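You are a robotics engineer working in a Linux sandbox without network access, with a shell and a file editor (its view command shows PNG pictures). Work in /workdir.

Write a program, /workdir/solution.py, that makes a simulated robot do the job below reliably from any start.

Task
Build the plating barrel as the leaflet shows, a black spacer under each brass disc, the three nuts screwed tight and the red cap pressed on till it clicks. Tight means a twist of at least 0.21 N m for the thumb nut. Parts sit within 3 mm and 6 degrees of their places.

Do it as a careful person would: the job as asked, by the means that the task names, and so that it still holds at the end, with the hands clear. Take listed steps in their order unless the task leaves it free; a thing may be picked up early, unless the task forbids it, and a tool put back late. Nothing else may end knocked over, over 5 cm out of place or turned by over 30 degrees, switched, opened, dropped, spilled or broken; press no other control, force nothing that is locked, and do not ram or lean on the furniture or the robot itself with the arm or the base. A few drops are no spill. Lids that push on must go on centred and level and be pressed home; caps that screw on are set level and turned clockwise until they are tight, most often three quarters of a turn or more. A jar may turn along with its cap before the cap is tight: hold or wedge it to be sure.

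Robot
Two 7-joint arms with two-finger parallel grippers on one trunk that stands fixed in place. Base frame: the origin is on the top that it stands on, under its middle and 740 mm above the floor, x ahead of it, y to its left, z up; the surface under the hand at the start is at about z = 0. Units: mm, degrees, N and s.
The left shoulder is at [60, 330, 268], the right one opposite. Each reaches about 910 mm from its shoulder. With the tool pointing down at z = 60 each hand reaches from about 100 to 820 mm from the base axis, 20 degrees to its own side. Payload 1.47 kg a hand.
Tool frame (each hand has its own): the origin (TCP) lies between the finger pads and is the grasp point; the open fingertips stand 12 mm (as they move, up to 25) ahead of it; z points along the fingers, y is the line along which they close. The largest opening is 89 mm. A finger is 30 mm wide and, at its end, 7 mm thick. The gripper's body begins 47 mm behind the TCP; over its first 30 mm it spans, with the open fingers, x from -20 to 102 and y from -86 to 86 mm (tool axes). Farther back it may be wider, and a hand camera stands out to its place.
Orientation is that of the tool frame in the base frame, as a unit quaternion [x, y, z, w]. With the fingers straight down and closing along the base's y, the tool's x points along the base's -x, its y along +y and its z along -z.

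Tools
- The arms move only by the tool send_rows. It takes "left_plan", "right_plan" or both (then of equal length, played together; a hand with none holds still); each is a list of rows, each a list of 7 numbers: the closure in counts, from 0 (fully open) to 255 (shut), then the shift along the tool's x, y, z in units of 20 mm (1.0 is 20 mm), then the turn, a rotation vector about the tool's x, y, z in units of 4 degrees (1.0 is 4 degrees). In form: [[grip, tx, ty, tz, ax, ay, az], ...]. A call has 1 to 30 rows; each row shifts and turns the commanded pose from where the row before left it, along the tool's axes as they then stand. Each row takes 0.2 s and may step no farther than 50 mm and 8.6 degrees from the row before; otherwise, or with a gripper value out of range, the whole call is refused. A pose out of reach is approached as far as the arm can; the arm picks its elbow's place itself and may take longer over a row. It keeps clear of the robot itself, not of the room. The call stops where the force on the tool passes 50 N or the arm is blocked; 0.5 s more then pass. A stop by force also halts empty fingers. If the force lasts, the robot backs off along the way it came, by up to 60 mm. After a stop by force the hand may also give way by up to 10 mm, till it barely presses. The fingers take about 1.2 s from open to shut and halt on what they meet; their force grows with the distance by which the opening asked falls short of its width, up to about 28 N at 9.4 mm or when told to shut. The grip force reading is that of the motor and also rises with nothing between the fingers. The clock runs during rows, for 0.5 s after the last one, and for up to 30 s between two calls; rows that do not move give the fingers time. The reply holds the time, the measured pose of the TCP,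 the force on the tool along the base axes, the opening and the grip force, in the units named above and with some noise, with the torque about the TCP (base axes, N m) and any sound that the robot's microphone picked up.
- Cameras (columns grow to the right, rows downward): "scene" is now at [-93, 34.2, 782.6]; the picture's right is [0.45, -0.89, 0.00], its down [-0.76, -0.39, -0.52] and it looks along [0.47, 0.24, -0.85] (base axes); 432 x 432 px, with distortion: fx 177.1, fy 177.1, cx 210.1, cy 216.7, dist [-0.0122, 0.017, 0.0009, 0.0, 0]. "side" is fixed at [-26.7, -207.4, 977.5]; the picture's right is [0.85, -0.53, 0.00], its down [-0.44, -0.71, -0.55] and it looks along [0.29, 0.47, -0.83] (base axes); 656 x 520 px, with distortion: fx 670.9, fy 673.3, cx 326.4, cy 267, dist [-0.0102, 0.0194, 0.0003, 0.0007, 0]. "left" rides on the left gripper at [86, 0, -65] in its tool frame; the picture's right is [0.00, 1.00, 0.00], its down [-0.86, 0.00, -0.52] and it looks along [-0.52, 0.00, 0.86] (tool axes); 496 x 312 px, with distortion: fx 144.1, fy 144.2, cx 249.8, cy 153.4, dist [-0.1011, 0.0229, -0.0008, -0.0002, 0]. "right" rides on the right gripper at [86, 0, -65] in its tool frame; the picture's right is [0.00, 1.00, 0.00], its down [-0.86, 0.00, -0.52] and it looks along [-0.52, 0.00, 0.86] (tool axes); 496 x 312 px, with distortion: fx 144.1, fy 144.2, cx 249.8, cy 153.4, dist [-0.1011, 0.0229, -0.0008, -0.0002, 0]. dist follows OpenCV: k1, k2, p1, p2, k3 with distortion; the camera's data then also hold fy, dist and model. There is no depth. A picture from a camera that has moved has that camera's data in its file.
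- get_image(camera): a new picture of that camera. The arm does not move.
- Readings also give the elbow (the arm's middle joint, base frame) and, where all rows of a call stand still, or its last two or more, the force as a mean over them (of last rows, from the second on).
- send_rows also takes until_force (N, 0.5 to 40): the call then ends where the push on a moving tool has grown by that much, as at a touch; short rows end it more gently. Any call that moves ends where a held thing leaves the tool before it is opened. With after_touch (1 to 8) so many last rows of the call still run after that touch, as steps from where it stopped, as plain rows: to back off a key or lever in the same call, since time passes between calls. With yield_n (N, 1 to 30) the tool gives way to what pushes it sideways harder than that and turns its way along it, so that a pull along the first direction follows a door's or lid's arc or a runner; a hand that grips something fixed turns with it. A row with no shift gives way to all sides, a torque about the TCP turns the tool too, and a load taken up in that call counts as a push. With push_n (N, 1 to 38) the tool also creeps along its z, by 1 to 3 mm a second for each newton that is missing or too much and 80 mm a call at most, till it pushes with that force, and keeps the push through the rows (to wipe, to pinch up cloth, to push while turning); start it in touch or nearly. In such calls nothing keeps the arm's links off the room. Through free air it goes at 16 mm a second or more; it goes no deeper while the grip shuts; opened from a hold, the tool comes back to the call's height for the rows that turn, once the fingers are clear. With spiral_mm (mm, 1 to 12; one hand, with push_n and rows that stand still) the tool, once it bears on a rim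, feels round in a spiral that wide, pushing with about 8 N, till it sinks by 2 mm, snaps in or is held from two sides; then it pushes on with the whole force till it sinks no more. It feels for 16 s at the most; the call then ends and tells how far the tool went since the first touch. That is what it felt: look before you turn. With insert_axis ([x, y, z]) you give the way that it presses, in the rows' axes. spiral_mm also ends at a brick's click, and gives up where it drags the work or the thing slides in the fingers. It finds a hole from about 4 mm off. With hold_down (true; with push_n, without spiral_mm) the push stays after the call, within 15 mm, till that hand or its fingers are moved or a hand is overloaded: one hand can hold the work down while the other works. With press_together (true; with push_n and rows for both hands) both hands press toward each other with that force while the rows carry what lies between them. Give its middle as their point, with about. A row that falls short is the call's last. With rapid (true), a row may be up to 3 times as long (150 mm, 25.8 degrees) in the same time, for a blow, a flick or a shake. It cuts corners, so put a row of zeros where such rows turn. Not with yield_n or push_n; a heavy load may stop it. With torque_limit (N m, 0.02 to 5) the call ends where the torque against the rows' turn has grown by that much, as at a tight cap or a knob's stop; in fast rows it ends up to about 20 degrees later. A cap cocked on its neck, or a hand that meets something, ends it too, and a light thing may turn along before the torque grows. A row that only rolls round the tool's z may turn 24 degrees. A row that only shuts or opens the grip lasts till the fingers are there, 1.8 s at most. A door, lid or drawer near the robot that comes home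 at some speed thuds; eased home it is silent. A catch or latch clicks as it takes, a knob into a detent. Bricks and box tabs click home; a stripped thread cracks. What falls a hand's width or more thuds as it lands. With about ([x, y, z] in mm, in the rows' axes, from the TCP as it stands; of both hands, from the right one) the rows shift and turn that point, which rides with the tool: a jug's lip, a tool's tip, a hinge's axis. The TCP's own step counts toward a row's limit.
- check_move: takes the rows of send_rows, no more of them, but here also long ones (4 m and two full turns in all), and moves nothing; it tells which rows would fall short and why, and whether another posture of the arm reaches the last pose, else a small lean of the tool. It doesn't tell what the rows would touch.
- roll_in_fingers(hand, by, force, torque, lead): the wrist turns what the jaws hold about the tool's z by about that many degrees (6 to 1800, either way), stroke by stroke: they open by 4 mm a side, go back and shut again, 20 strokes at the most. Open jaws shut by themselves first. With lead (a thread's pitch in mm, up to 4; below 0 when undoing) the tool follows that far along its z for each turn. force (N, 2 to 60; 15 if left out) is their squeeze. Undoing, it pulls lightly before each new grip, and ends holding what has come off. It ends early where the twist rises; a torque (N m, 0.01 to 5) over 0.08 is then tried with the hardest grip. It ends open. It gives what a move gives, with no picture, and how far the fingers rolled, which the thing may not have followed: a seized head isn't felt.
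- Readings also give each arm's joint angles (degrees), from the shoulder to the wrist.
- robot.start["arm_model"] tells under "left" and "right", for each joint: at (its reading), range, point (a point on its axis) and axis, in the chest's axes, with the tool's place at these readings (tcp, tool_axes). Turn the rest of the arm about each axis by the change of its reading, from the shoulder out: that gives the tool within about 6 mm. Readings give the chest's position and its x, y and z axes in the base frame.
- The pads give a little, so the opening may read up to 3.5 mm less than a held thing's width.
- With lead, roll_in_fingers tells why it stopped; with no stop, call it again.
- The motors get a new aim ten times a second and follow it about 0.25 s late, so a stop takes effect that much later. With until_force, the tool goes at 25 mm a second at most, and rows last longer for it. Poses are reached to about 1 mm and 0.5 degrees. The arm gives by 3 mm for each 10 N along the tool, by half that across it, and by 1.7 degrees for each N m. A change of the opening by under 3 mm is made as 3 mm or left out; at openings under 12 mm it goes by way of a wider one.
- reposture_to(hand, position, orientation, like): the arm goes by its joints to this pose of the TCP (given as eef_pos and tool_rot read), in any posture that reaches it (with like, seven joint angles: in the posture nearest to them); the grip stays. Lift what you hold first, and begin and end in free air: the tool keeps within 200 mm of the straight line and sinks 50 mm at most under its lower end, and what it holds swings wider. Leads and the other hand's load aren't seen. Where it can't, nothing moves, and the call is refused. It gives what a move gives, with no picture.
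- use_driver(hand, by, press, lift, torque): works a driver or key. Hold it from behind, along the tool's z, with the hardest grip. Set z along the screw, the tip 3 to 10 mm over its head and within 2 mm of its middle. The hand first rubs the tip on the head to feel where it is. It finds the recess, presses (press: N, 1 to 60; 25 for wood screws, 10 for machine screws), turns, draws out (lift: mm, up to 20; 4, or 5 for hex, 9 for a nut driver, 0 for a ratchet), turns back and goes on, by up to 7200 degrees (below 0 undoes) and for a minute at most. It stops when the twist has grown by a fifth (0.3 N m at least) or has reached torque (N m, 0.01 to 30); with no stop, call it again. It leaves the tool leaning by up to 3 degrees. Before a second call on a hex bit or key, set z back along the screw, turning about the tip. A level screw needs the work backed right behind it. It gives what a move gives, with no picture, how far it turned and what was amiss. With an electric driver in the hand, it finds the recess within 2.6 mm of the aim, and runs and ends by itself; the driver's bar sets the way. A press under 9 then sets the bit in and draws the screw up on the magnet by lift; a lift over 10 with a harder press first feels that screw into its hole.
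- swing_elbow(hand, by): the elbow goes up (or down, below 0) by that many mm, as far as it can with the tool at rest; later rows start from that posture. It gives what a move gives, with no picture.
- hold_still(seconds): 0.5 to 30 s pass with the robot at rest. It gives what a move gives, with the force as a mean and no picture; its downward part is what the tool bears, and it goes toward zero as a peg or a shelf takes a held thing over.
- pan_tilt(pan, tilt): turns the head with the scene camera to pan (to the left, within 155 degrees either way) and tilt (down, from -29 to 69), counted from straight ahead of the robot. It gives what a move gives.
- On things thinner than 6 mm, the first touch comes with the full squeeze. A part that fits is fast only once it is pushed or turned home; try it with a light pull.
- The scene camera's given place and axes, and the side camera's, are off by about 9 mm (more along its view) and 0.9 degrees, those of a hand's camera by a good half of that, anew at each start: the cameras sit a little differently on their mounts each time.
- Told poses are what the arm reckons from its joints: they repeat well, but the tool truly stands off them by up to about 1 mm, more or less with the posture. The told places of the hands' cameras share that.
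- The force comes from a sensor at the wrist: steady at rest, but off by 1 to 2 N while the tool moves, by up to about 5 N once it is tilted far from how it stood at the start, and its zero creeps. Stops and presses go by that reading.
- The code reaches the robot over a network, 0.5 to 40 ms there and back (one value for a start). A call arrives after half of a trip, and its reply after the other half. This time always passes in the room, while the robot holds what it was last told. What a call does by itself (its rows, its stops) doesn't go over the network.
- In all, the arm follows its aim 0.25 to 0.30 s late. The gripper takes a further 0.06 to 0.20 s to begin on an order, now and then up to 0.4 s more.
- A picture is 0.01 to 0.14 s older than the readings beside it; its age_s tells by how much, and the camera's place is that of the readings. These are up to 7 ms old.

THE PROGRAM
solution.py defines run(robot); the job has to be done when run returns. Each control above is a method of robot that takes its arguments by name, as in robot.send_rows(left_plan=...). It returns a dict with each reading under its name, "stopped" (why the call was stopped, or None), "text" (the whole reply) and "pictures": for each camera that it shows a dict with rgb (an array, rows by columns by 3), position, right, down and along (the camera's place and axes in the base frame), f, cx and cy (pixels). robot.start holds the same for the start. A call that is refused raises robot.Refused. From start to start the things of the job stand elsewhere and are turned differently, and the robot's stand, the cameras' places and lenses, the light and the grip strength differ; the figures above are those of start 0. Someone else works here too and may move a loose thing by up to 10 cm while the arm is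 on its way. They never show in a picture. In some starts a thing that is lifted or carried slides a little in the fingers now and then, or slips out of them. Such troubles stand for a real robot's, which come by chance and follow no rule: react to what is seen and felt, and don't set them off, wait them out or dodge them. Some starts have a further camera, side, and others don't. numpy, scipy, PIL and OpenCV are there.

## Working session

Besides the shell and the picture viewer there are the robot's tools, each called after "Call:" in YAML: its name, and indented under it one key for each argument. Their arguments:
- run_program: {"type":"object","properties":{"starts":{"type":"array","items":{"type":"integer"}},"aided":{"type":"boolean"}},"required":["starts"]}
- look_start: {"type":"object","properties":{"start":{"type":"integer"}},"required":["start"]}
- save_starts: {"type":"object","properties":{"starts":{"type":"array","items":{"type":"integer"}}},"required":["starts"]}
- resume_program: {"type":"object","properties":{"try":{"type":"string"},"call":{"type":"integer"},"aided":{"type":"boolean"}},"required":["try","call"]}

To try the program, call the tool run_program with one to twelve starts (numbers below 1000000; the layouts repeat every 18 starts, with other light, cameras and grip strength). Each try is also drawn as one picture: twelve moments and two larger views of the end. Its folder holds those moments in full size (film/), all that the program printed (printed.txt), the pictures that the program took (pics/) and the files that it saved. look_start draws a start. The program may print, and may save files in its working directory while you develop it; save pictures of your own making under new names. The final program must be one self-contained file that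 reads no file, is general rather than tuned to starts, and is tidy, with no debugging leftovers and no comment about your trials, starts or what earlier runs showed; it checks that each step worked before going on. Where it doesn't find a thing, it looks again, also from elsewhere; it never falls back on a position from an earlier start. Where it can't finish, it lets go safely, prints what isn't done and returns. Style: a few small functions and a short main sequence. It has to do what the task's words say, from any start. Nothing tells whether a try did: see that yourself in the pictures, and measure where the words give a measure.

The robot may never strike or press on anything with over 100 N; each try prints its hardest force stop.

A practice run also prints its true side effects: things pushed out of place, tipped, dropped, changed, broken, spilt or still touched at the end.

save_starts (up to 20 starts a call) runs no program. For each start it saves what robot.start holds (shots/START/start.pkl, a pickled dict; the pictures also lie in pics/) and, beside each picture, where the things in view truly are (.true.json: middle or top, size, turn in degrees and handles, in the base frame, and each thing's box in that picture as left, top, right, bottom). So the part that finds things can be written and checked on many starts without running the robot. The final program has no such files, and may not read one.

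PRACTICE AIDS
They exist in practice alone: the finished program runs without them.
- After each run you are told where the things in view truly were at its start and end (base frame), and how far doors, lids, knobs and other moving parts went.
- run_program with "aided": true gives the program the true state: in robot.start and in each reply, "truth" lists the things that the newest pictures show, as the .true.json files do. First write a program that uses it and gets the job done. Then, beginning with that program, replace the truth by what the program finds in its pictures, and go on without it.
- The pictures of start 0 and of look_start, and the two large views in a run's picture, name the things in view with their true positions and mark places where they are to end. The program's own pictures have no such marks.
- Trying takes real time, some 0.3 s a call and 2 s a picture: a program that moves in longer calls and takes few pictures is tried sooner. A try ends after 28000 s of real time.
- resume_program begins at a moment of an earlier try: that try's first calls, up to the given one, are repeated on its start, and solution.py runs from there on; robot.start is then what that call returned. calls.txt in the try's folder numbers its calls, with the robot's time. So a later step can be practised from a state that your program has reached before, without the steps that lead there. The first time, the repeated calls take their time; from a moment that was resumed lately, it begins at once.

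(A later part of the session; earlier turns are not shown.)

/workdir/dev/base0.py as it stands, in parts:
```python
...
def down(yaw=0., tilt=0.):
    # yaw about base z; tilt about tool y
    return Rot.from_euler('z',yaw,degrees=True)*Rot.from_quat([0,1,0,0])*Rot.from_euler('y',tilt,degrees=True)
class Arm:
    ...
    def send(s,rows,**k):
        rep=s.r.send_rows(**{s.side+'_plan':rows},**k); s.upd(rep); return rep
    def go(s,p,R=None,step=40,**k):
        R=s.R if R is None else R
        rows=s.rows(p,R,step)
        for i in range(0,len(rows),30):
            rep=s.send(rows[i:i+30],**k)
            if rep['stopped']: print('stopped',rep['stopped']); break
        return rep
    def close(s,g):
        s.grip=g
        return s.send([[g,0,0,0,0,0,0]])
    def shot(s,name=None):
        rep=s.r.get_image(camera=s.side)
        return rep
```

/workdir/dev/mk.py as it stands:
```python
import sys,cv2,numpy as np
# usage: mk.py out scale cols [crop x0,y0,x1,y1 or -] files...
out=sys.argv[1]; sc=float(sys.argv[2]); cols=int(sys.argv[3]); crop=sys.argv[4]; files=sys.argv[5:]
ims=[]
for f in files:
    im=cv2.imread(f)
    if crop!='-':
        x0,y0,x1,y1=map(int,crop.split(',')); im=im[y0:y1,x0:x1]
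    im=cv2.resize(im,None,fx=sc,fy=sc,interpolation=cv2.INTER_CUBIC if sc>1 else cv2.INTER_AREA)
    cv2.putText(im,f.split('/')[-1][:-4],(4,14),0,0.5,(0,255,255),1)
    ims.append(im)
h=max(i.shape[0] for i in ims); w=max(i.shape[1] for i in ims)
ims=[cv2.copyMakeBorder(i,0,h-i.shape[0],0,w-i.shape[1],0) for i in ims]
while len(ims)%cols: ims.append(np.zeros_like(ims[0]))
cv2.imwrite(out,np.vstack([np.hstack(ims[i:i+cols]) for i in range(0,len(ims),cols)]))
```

View /workdir/view/a.png

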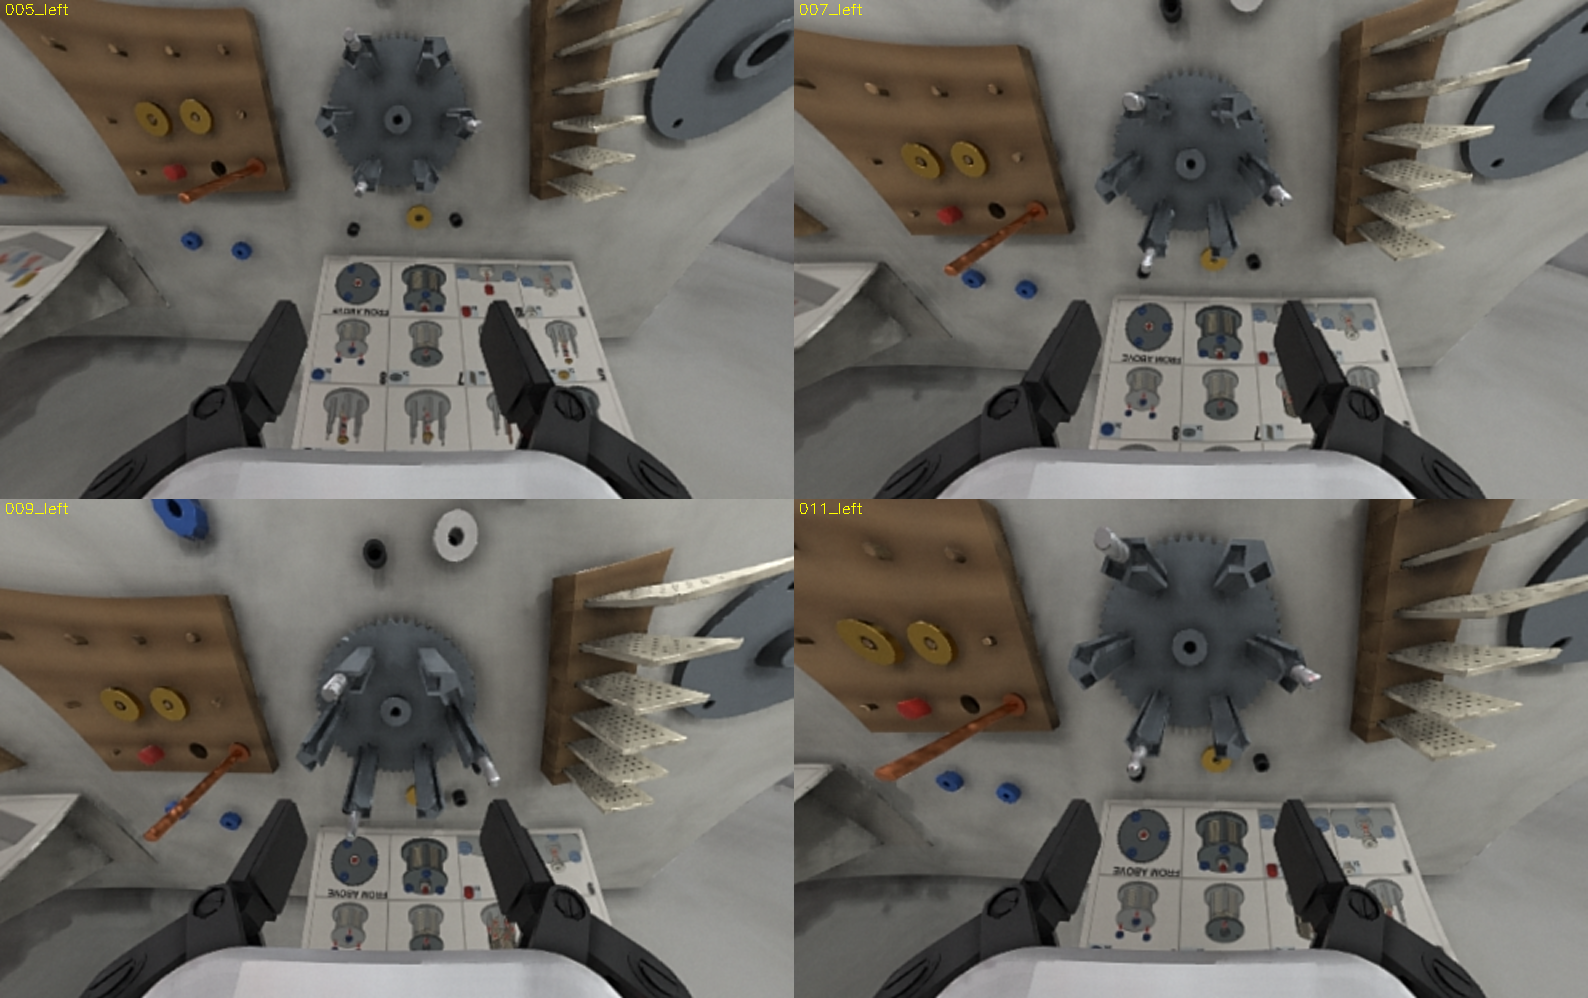

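View /workdir/view/b.png

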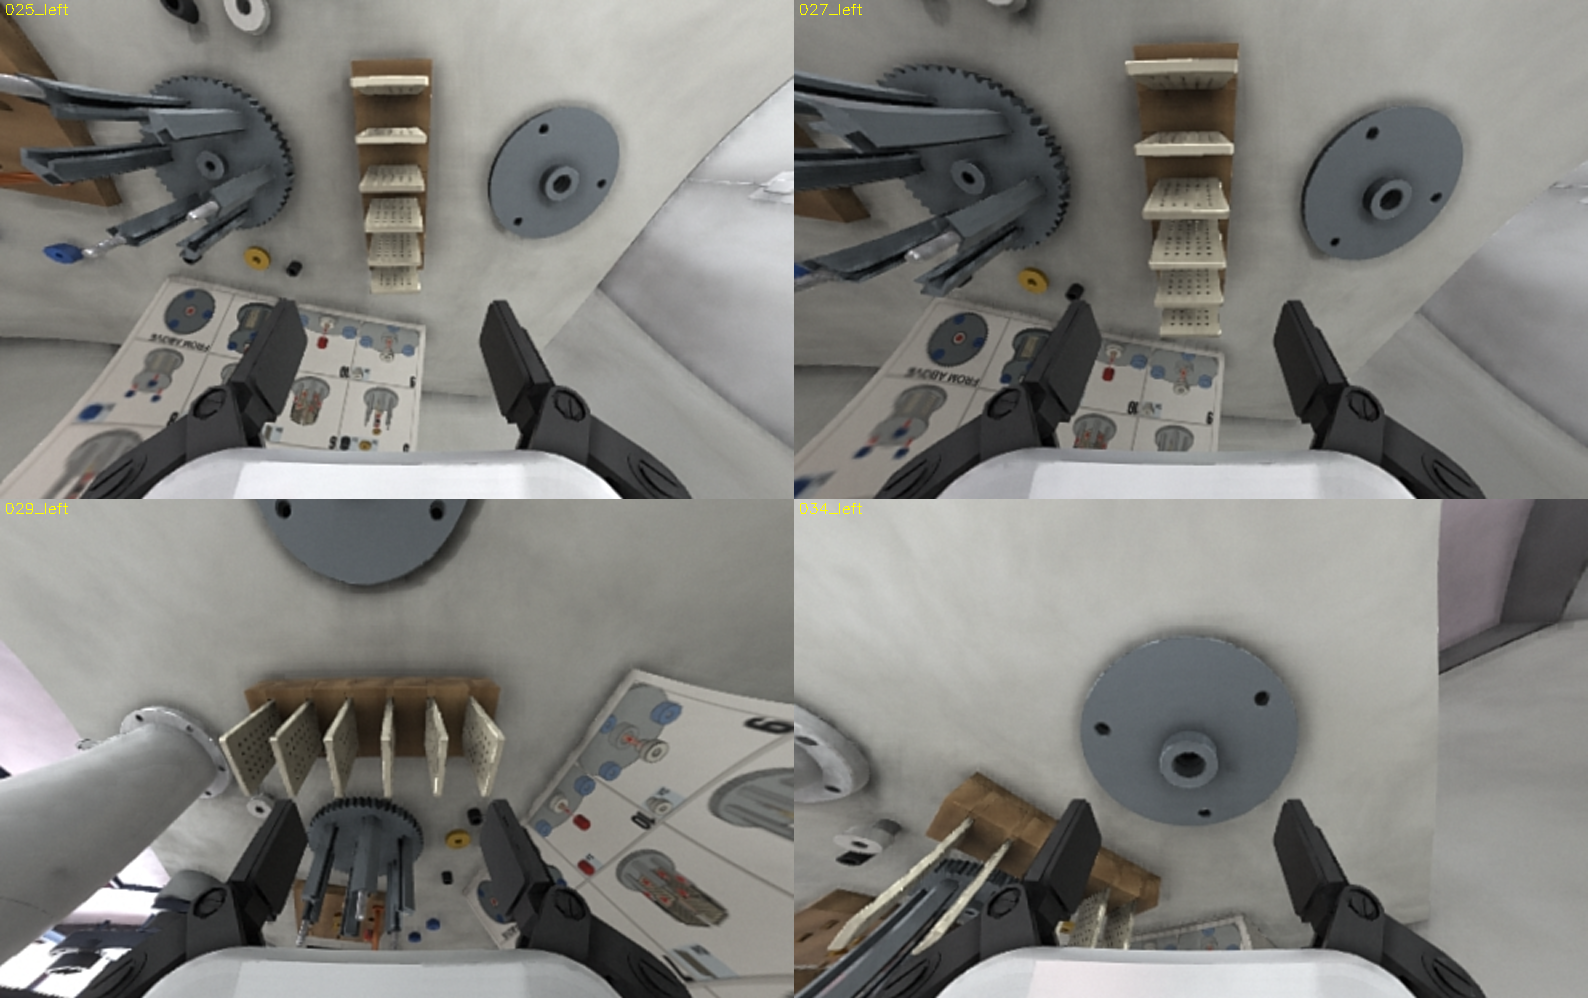

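```bash
cd /workdir; P=runs/002_start0/pics; python3 dev/mk.py view/a.png 1.6 2 - $P/040_right.png $P/042_right.png $P/044_right.png $P/049_right.png;  python3 dev/mk.py view/b.png 6 1 160,0,340,190 $P/011_left.png
```

```text
(no output)
```

View /workdir/view/a.png

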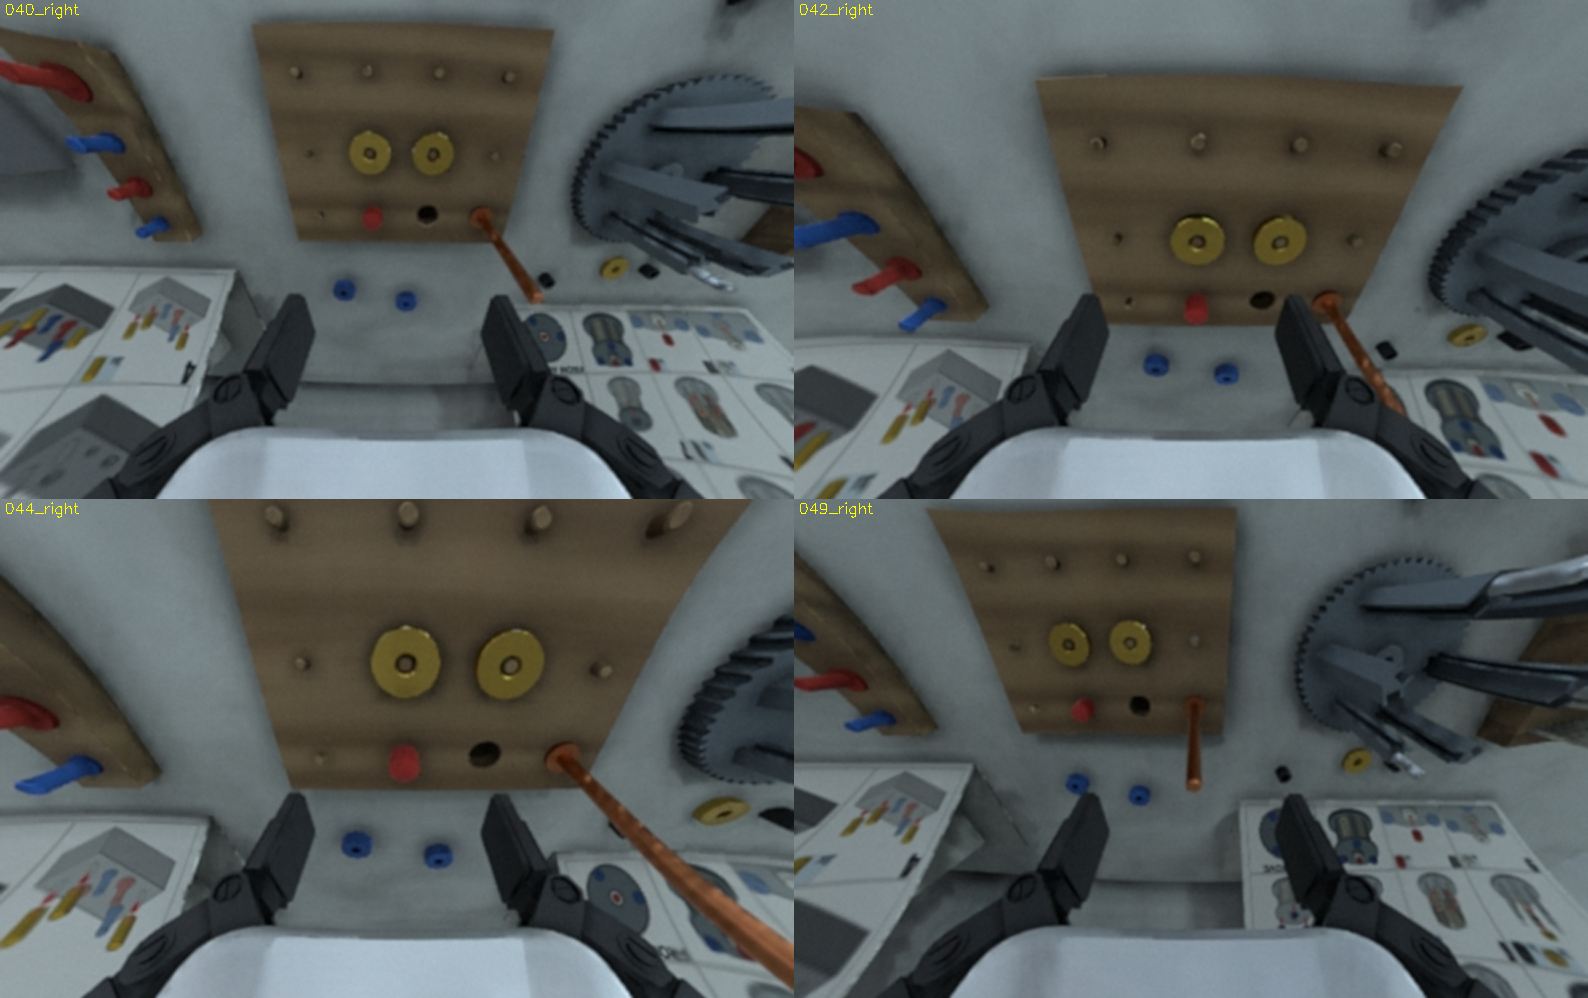

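View /workdir/view/b.png

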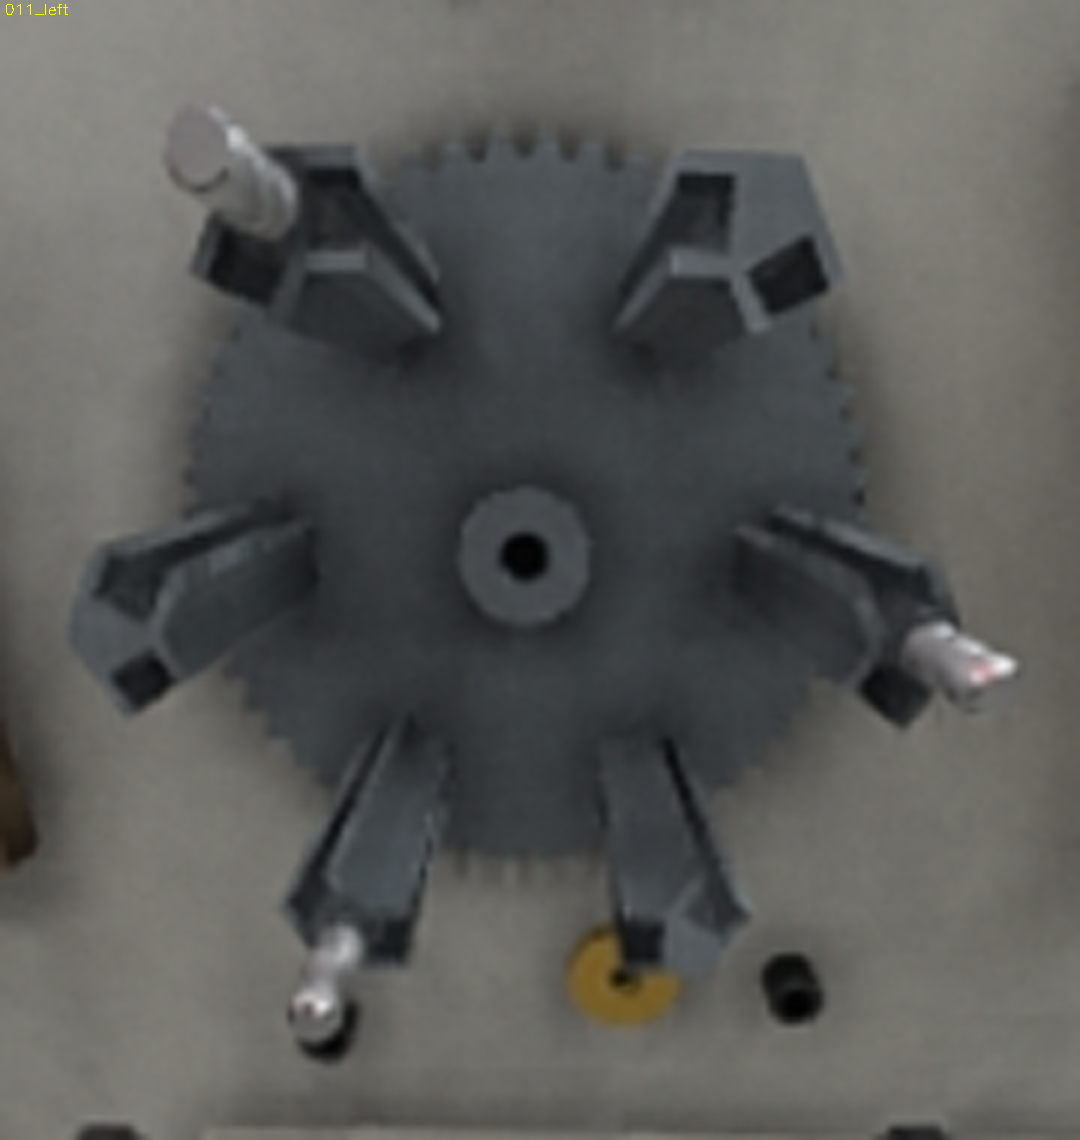

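```bash
cd /workdir; cat dev/base0.py > solution.py; cat >> solution.py <<'E'
def run(robot):
    L=Arm(robot,'left'); R=Arm(robot,'right')
    shots=[]
    def snap(a):
        rep=a.shot(); rep['last']=a.rep; shots.append(rep); print('snap',len(shots)-1,a.p,a.R.as_quat())
    R.go([400,-150,312],down())
    print('--- settle')
    L.go([376,450,295],down()); print(L.p,L.rep['time'])
    for i in range(3):
        L.send([[0,0,0,0,0,0,0]]); print(L.p,L.rep['time'])
    rep=robot.hold_still(seconds=1); print(rep['left_eef_pos'])
    for d in (0.2,0.2,0.2,0.5,0.5,-0.2,-0.2,-0.2,-0.5,-0.5,2,-2,10,-10,40,-40):
        L.send([[0,0,d/20,0,0,0,0]]); print(d,L.p,L.rep['left_tool_rot'],L.rep['time'])
    print('--- grip')
    for g in (0,40,80,120,160,200,220,240,255,240,220,200,160,120,80,40,0):
        rep=L.close(g); print(g,rep['left_opening'],rep['left_finger_force'],rep['time'],L.p)
    print(robot.check_move(left_plan=[[0,0,0,0,0,0,-30]]))
    print(robot.check_move(left_plan=[[0,0,0,0,0,0,30]]))
    print(robot.check_move(left_plan=[[0,-30,0,0,0,0,0]]))
    print(robot.check_move(left_plan=[[0,15,-7,10,0,0,0]]))
    # leaflet
    for p,yaw,tilt in [([480,400,250],-10,-15),([480,300,250],-20,-15),([440,380,170],-10,-15),([440,290,170],-20,-15)]:
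        L.go(p,down(yaw,tilt)); snap(L)
    L.go([376,350,300],down(-90))
    # view the right gripper from the side
    R.go([350,-50,300],down(0))
    L.go([350,130,250],down(-90,-60)); snap(L)
    R.close(255); snap(L)
    R.go([350,-50,300],down(-90)); snap(L)
    R.close(160); snap(L)
    R.close(0); snap(L)
    rep=robot.get_image(camera='side'); shots.append(rep)
    pickle.dump(shots,open('shots.pkl','wb'))
E
```

```text
(no output)
```

Call:
run_program:
  starts: [0]

```text
start 0: the program ran to its end; ended at 57 s after 64 calls; force stops 0; side effects: none; picture: runs/003_start0/film.png
truly, at the start (base frame, mm): barrel gear wheel middle [300.0, 238.0, 65.0], turned -91.0 degrees; punched panel middle [197.0, 415.0, 53.0], turned -77.0 degrees; punched panel middle [230.0, 423.0, 53.0], turned -77.0 degrees; punched panel middle [263.0, 431.0, 53.0], turned -77.0 degrees; punched panel middle [296.0, 438.0, 53.0], turned -77.0 degrees; punched panel middle [329.0, 446.0, 53.0], turned -77.0 degrees; punched panel middle [363.0, 454.0, 53.0], turned -77.0 degrees; contact rod middle [350.0, 55.0, 74.0], turned -90.0 degrees; spacer middle [432.0, 322.0, 8.0], turned -93.0 degrees; contact disc middle [429.0, 268.0, 4.0], turned -123.0 degrees; spacer middle [447.0, 171.0, 8.0], turned 116.0 degrees; contact disc middle [288.0, -1.0, 22.0], turned -90.0 degrees; spacer middle [170.0, 223.0, 8.0], turned -7.0 degrees; contact disc middle [288.0, -57.0, 22.0], turned -90.0 degrees; end plate middle [237.0, 614.0, 12.0], turned 161.0 degrees; bearing bush middle [161.0, 284.0, 11.0], turned -16.0 degrees
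truly, at the end (base frame, mm): barrel gear wheel middle [300.0, 238.0, 65.0], turned -91.0 degrees; punched panel middle [197.0, 415.0, 53.0], turned -77.0 degrees; punched panel middle [230.0, 423.0, 53.0], turned -77.0 degrees; punched panel middle [263.0, 431.0, 53.0], turned -77.0 degrees; punched panel middle [296.0, 438.0, 53.0], turned -77.0 degrees; punched panel middle [329.0, 446.0, 53.0], turned -77.0 degrees; punched panel middle [363.0, 454.0, 53.0], turned -77.0 degrees; contact rod middle [350.0, 55.0, 74.0], turned -90.0 degrees; contact disc middle [429.0, 268.0, 4.0], turned -123.0 degrees; spacer middle [447.0, 171.0, 8.0], turned 116.0 degrees; contact disc middle [288.0, -1.0, 22.0], turned -90.0 degrees; spacer middle [170.0, 223.0, 8.0], turned -7.0 degrees; contact disc middle [288.0, -57.0, 22.0], turned -90.0 degrees; end plate middle [237.0, 614.0, 12.0], turned 161.0 degrees; bearing bush middle [161.0, 284.0, 11.0], turned -16.0 degrees; thumb nut middle [464.0, -102.0, 8.0], turned -37.0 degrees
7 294.8]
40 74.8 0.0 20.1 [375.8 449.7 294.8]
80 60.8 0.0 21.2 [375.8 449.8 294.8]
120 46.8 0.0 22.4 [375.8 449.8 294.8]
160 32.8 0.0 23.5 [375.8 449.8 294.8]
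200 18.8 0.1 24.6 [375.8 449.8 294.8]
220 12.0 0.1 25.6 [375.8 449.8 294.8]
240 6.0 0.0 26.5 [375.8 449.8 294.8]
255 0.0 23.2 27.7 [375.8 449.8 294.8]
240 6.0 0.0 29.1 [375.8 449.8 294.8]
220 12.0 0.0 30.1 [375.8 449.8 294.8]
200 18.8 0.0 31.0 [375.8 449.8 294.8]
160 32.8 0.0 32.2 [375.8 449.8 294.8]
120 46.8 0.0 33.3 [375.8 449.8 294.7]
80 60.8 0.1 34.2 [375.8 449.8 294.7]
40 74.8 0.0 35.4 [375.8 449.8 294.7]
0 88.8 0.1 36.5 [375.8 449.8 294.7]
{'stopped': None, 'text': "left hand would fall short: row 1 (row 1: the arm would meet the robot's body; short by 0.0 mm and 24.0 degrees; another posture of the arm reaches the last pose)", 'left hand would fall short': "row 1 (row 1: the arm would meet the robot's body; short by 0.0 mm and 24.0 degrees; another posture of the arm reaches the last pose)", 'pictures': {}}
{'stopped': None, 'text': 'every row is in reach', 'every row is in reach': '', 'pictures': {}}
{'stopped': None, 'text': 'left hand would fall short: row 1 (row 1: the arm is stretched; short by 262.0 mm and 0.0 degrees; no clear posture reaches the last pose from here)', 'left hand would fall short': 'row 1 (row 1: the arm is stretched; short by 262.0 mm and 0.0 degrees; no clear posture reaches the last pose from here)', 'pictures': {}}
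{'stopped': None, 'text': "left hand would fall short: row 1 (row 1: the arm would meet the robot's body; short by 193.0 mm and 0.0 degrees; no clear posture reaches the last pose from here)", 'left hand would fall short': "row 1 (row 1: the arm would meet the robot's body; short by 193.0 mm and 0.0 degrees; no clear posture reaches the last pose from here)", 'pictures': {}}
snap 0 [479.4 400.1 249.6] [ 0.08696709  0.98762625 -0.01199546  0.12995082]
snap 1 [479.7 299.8 250.2] [ 0.17303201  0.97618061 -0.02200407  0.12902387]
snap 2 [440.7 380.3 170.2] [ 0.08697608  0.98772841 -0.01399615  0.12896454]
snap 3 [439.7 289.7 169.8] [ 0.16898893  0.97693601 -0.01999869  0.12899155]
snap 4 [350.7 130.9 248.6] [ 0.61203734  0.61503752 -0.35002135  0.35302153]
snap 5 [350.7 130.9 248.6] [ 0.61203734  0.61503752 -0.35002135  0.35302153]
snap 6 [350.7 130.9 248.6] [ 0.61203734  0.61503752 -0.35002135  0.35302153]
snap 7 [350.7 130.9 248.6] [ 0.61203734  0.61503752 -0.35002135  0.35302153]
snap 8 [350.7 130.9 248.6] [ 0.61203734  0.61503752 -0.35002135  0.35302153]
```

```bash
cd /workdir; head -26 runs/003_start0/printed.txt; P=runs/003_start0/pics; ls $P/*.png; F=($P/*_left.png); python3 dev/mk.py view/a.png 1.6 2 - ${F[@]:1:4};  python3 dev/mk.py view/b.png 1.6 2 - ${F[@]:5:2} ${F[@]:8:2}
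```

```text
--- settle
[376.3 450.1 295. ] 2.7
[375.8 450.4 294.9] 3.4
[375.9 450.4 294.9] 4.2
[375.8 450.4 294.9] 4.9
[375.8, 450.4, 294.9]
0.2 [375.8 450.4 294.9] [0.0, 1.0, 0.0, 0.0] 7.1
0.2 [375.8 450.4 294.9] [0.0, 1.0, 0.0, 0.0] 7.9
0.2 [375.8 450.4 294.9] [0.0, 1.0, 0.0, 0.0] 8.6
0.5 [376.1 451.9 294.8] [0.0, 1.0, 0.0, 0.0] 9.4
0.5 [376.1 451.8 294.8] [0.0, 1.0, 0.0, 0.0] 10.1
-0.2 [376.1 451.8 294.9] [0.0, 1.0, 0.0, 0.0] 10.8
-0.2 [376.1 451.8 294.8] [0.0, 1.0, 0.0, 0.0] 11.6
-0.2 [376.1 451.8 294.8] [0.0, 1.0, 0.0, 0.0] 12.3
-0.5 [375.5 450.1 294.9] [0.0, 1.0, 0.0, 0.0] 13.1
-0.5 [375.5 450.2 294.9] [0.0, 1.0, 0.0, 0.0] 13.8
2 [376.1 451.9 294.6] [0.0, 1.0, 0.0, 0.0] 14.5
-2 [375.8 450.3 294.9] [0.0, 1.0, 0.0, 0.0] 15.3
10 [375.8 460.3 294.5] [0.0, 1.0, -0.001, -0.001] 16.0
-10 [375.5 450.2 294.6] [0.0, 1.0, 0.0, 0.0] 16.7
40 [375.3 490.6 294.9] [0.0, 1.0, -0.002, -0.001] 17.5
-40 [375.3 449.7 294.9] [0.0, 1.0, 0.001, 0.0] 18.2
--- grip
0 88.8 0.1 19.0 [375.8 449.7 294.8]
40 74.8 0.0 20.1 [375.8 449.7 294.8]
80 60.8 0.0 21.2 [375.8 449.8 294.8]
runs/003_start0/pics/000_left.png
runs/003_start0/pics/000_right.png
runs/003_start0/pics/000_scene.png
runs/003_start0/pics/000_side.png
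runs/003_start0/pics/051_left.png
runs/003_start0/pics/054_left.png
runs/003_start0/pics/056_left.png
runs/003_start0/pics/058_left.png
runs/003_start0/pics/063_left.png
runs/003_start0/pics/065_left.png
runs/003_start0/pics/068_left.png
runs/003_start0/pics/070_left.png
runs/003_start0/pics/072_left.png
runs/003_start0/pics/073_side.png
```

View /workdir/view/a.png

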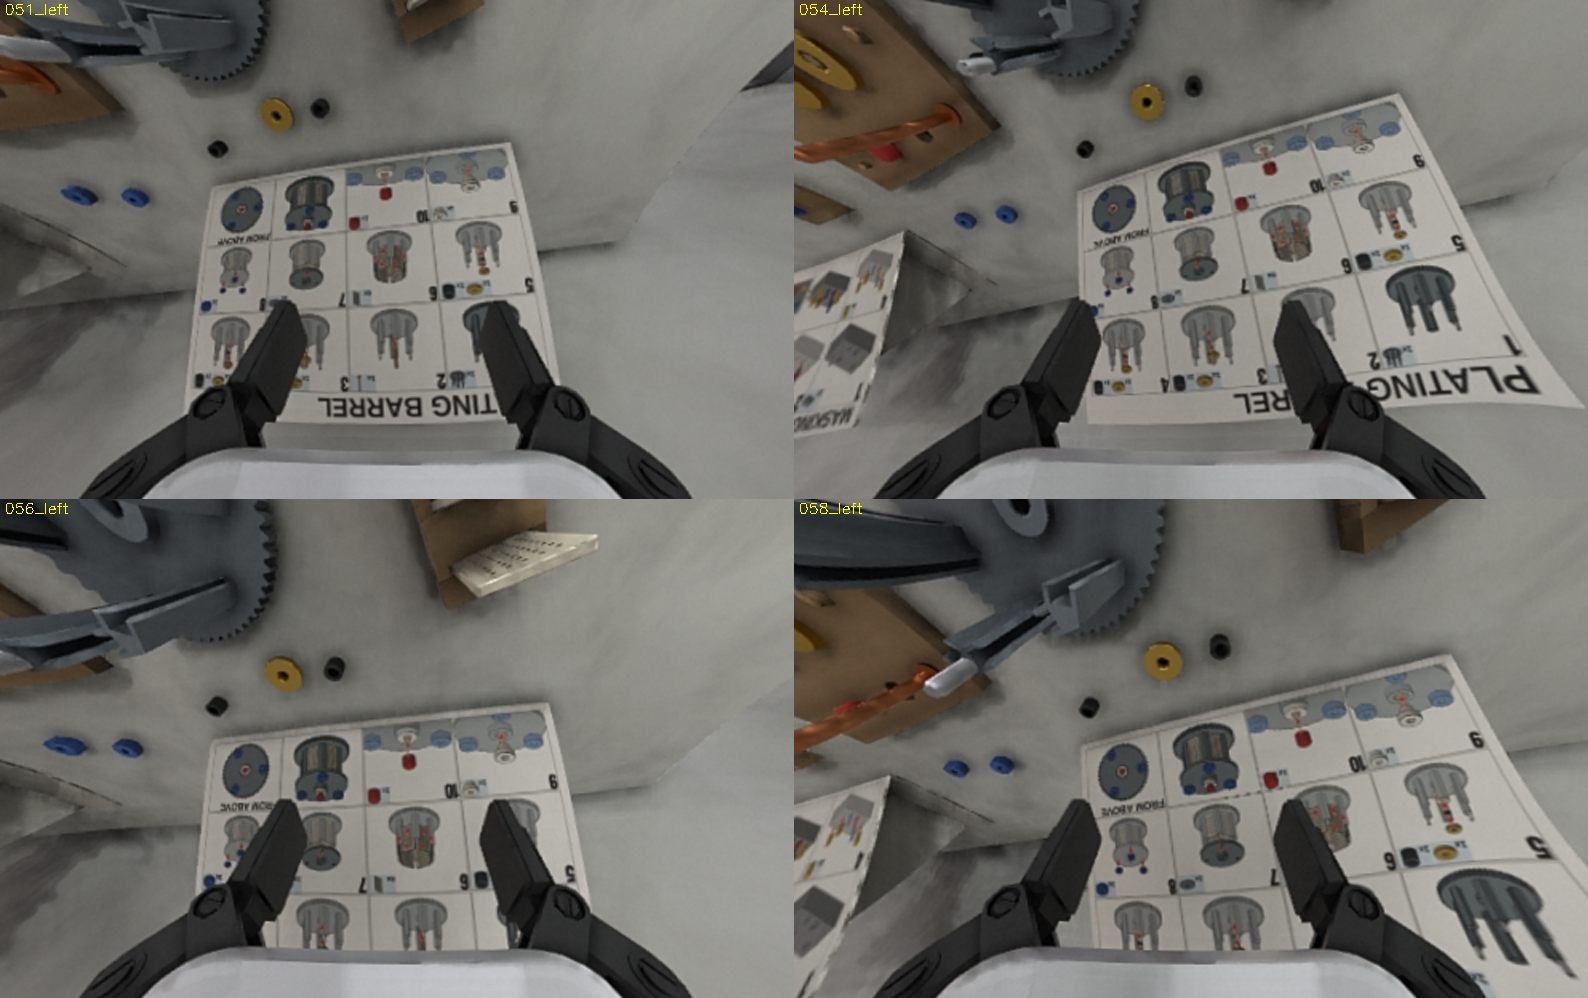

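View /workdir/view/b.png

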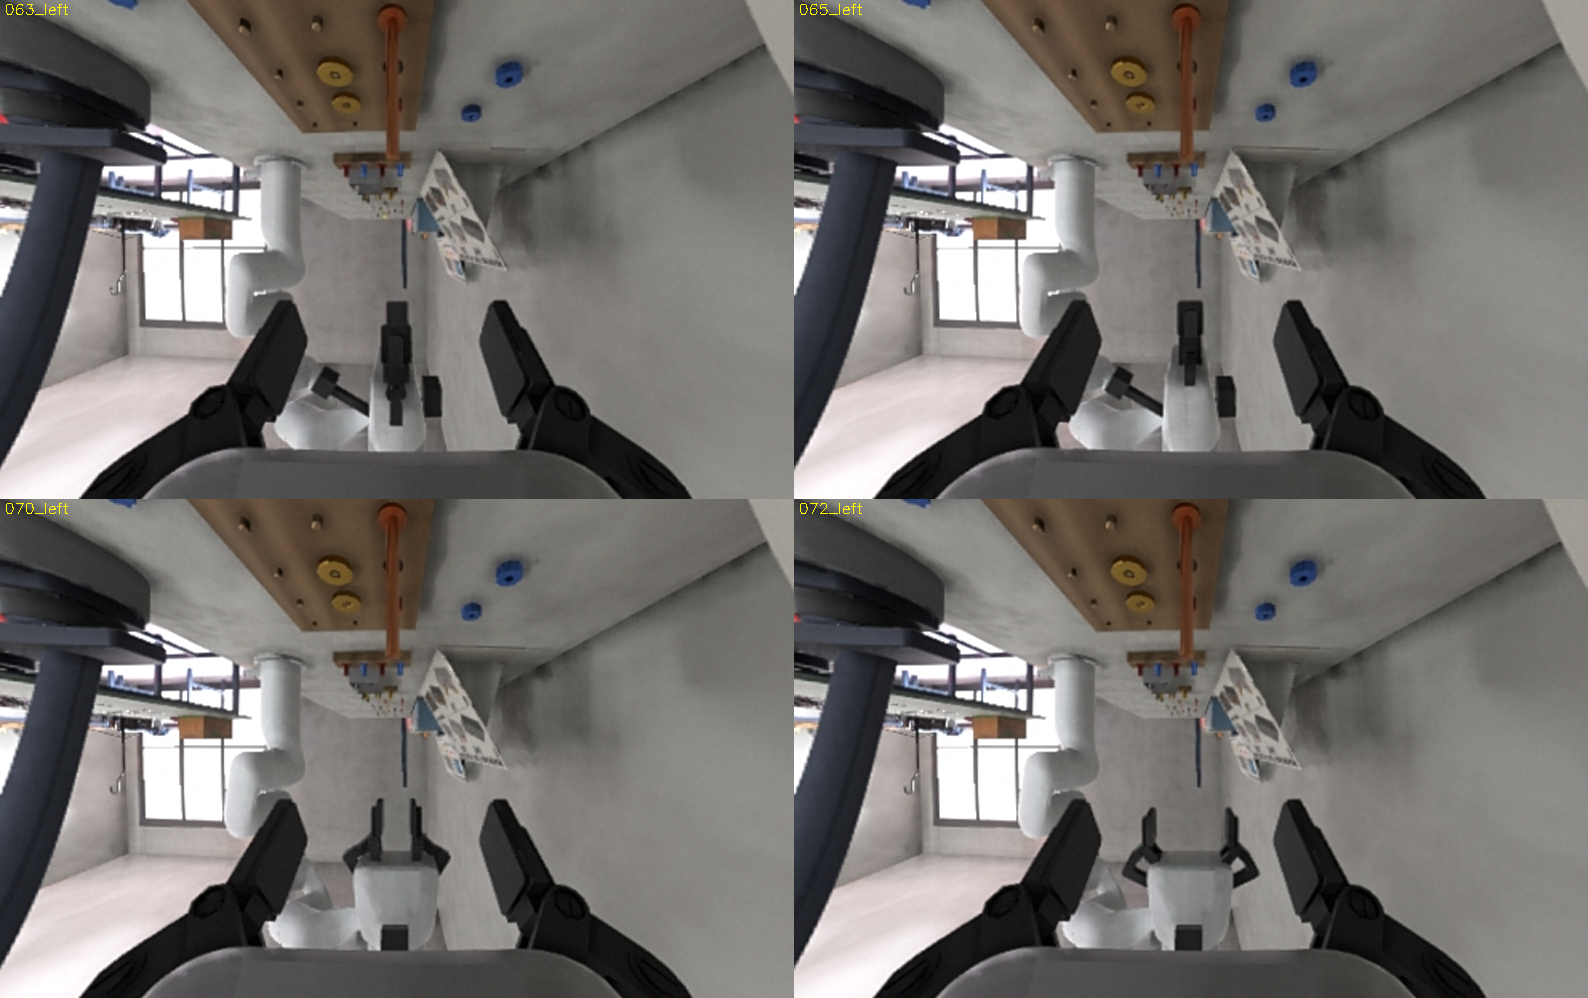

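```bash
cd /workdir; cat > dev/ba.py <<'E'
import numpy as np, cv2, pickle, json, glob
from scipy.spatial.transform import Rotation as Rot
from scipy.optimize import least_squares
class View:
    def __init__(s,pic):
        s.rgb=pic['rgb']; s.p0=np.array(pic['position'],float)
        s.R0=Rot.from_matrix(np.array([pic['right'],pic['down'],pic['along']],float).T).as_matrix()
        s.K=np.array([[pic['f'],0,pic['cx']],[0,pic['fy'],pic['cy']],[0,0,1.]]); s.dist=np.array(pic['dist'],float)
        s.set(np.zeros(6))
    def set(s,x):
        s.R=s.R0@Rot.from_rotvec(np.radians(x[3:6])).as_matrix(); s.p=s.p0+s.R0@x[:3]
    def proj(s,P):
        P=np.asarray(P,float); c=(P-s.p)@s.R; z=np.maximum(c[...,2],1e-3); x=c[...,0]/z; y=c[...,1]/z
        r2=np.minimum(x*x+y*y,25); k1,k2,p1,p2,k3=s.dist; d=1+r2*(k1+r2*(k2+r2*k3))
        u=x*d+2*p1*x*y+p2*(r2+2*x*x); v=y*d+p1*(r2+2*y*y)+2*p2*x*y
        return np.stack([s.K[0,0]*u+s.K[0,2],s.K[1,1]*v+s.K[1,2]],-1)
    def norm(s,uv):
        uv=np.asarray(uv,float).reshape(-1,1,2)
        n=cv2.undistortPointsIter(uv,s.K,s.dist,None,None,(3,60,1e-6)).reshape(-1,2)
        n=np.c_[n,np.ones(len(n))]; return n/np.linalg.norm(n,axis=1)[:,None]
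    def rays(s,uv): return s.norm(uv)@s.R.T
    def onz(s,uv,z):
        d=s.rays(uv); return s.p+d*((z-s.p[2])/d[:,2])[:,None]
    def top(s,c,z,half,res):
        g=np.arange(-half,half+1e-6,res); X,Y=np.meshgrid(g+c[0],c[1]-g)
        uv=s.proj(np.stack([X,Y,np.full_like(X,z)],-1)).astype(np.float32)
        return cv2.remap(s.rgb,uv[...,0],uv[...,1],cv2.INTER_CUBIC)
def load(f):
    pic=json.load(open(f[:-4]+'.json')); pic['rgb']=cv2.imread(f)[:,:,::-1].copy(); return View(pic)
def feats(v):
    g=cv2.cvtColor(v.rgb,cv2.COLOR_RGB2GRAY)
    m=np.full(g.shape,255,np.uint8); m[175:]=0
    kp,de=cv2.SIFT_create(contrastThreshold=0.01,enable_precise_upscale=True).detectAndCompute(g,m)
    return np.array([k.pt for k in kp]),de,np.array([k.size for k in kp])
def calibrate(V,verbose=True):
    F=[feats(v) for v in V]; N=[v.norm(f[0]) for v,f in zip(V,F)]
    I=[];J=[];A=[];B=[]
    bf=cv2.BFMatcher()
    for i in range(len(V)):
        for j in range(i):
            if np.linalg.norm(V[i].p0-V[j].p0)<25: continue
            for a,b in bf.knnMatch(F[i][1],F[j][1],k=2):
                if a.distance<0.7*b.distance and max(F[i][2][a.queryIdx],F[j][2][a.trainIdx])<10:
                    I.append(i);J.append(j);A.append(N[i][a.queryIdx]);B.append(N[j][a.trainIdx])
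    I,J,A,B=map(np.array,(I,J,A,B))
    def geom(x):
        for v in V: v.set(x)
        R=np.array([v.R for v in V]); p=np.array([v.p for v in V])
        a=np.einsum('nij,nj->ni',R[I],A); b=np.einsum('nij,nj->ni',R[J],B); t=p[J]-p[I]
        return a,b,t,p
    def res(x):
        a,b,t,p=geom(x); t=t/np.linalg.norm(t,axis=1)[:,None]
        na=np.cross(t,a); nb=np.cross(t,b)
        return 144*np.sum(na*b,1)/np.sqrt(np.sum(na*na,1)+np.sum(nb*nb,1))
    x=np.zeros(6)
    for sc in (3,1,0.3):
        r=least_squares(lambda x:np.r_[res(x),x[:3]/30],x,loss='cauchy',f_scale=sc); x=r.x
    e=res(x); ok=abs(e)<0.6
    a,b,t,p=geom(x); n=np.cross(a,b); s=np.sum(np.cross(t,b)*n,1)/np.sum(n*n,1); P=p[I]+a*s[:,None]
    ok&=(np.linalg.norm(n,axis=1)>0.15)&(s>0)
    cov=np.linalg.inv(r.jac.T@r.jac)*0.2**2
    if verbose: print('matches',len(e),ok.sum(),'med',np.median(abs(e)).round(3),'x',x.round(2),'sd',np.sqrt(np.diag(cov)).round(2),'tool',(V[0].R0@x[:3]).round(2))
    return x,P[ok]
if __name__=='__main__':
    for side,runs in (('left',['002']),('left',['003']),('left',['002','003']),('right',['002'])):
        V=[load(f) for r in runs for f in sorted(glob.glob(f'/workdir/runs/{r}_start0/pics/*_{side}.png'))]
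        x,P=calibrate(V)
        z=P[:,2]; h,b=np.histogram(z,np.arange(-10,30,1)); print(h)
E
time python3 dev/ba.py
```

```text
matches 1046 185 med 3.868 x [ 4.98 -1.93  0.47  0.21 -0.35  0.06] sd [0.3  3.03 4.98 0.06 0.07 0.04] tool [-1.4   4.98 -1.4 ]
[ 0  0  0  0  1  1  0  3  0  1  1  0  1  1  4  3  1  8 12  4  2  4  5  2
  6  5  4  4  6  4  2 11  9  6 14  3  3  4  2]
matches 687 370 med 0.31 x [ 5.63 -2.25 -0.8   0.29 -0.05 -0.04] sd [0.44 0.81 0.29 0.06 0.08 0.04] tool [-2.33  5.64 -0.47]
[ 0  0  1  2  0  0  0  0  2  0  2  1  0  2  3  4  3  2  2  5  1  4  7  2
  7  4  2  2  3  4  3  1  3  4  2  6 11  4  7]
matches 2862 739 med 7.317 x [ 5.01 -0.87 -0.71  0.24 -0.29  0.08] sd [0.14 0.27 0.11 0.03 0.02 0.02] tool [-1.1   5.02  0.16]
[ 0  0  2  1  2  1  2  2  1  5  0  2  4  1  3  2 10  6  9 17 17  9 10 11
 10 11 16  8 10 10 12  9  5 13 11 15 13 28 13]
matches 438 158 med 0.496 x [-0.86  0.7  -0.84 -0.62 -0.05 -0.29] sd [5.64 5.93 5.9  0.08 0.09 0.06] tool [ 0.17 -0.86  1.08]
[0 0 0 0 0 2 1 1 1 3 0 0 1 2 0 2 3 2 5 2 4 8 7 7 2 3 6 5 6 4 6 4 7 5 5 2 2
 2 1]
real	0m7.155s
user	0m10.247s
sys	0m0.544s
```

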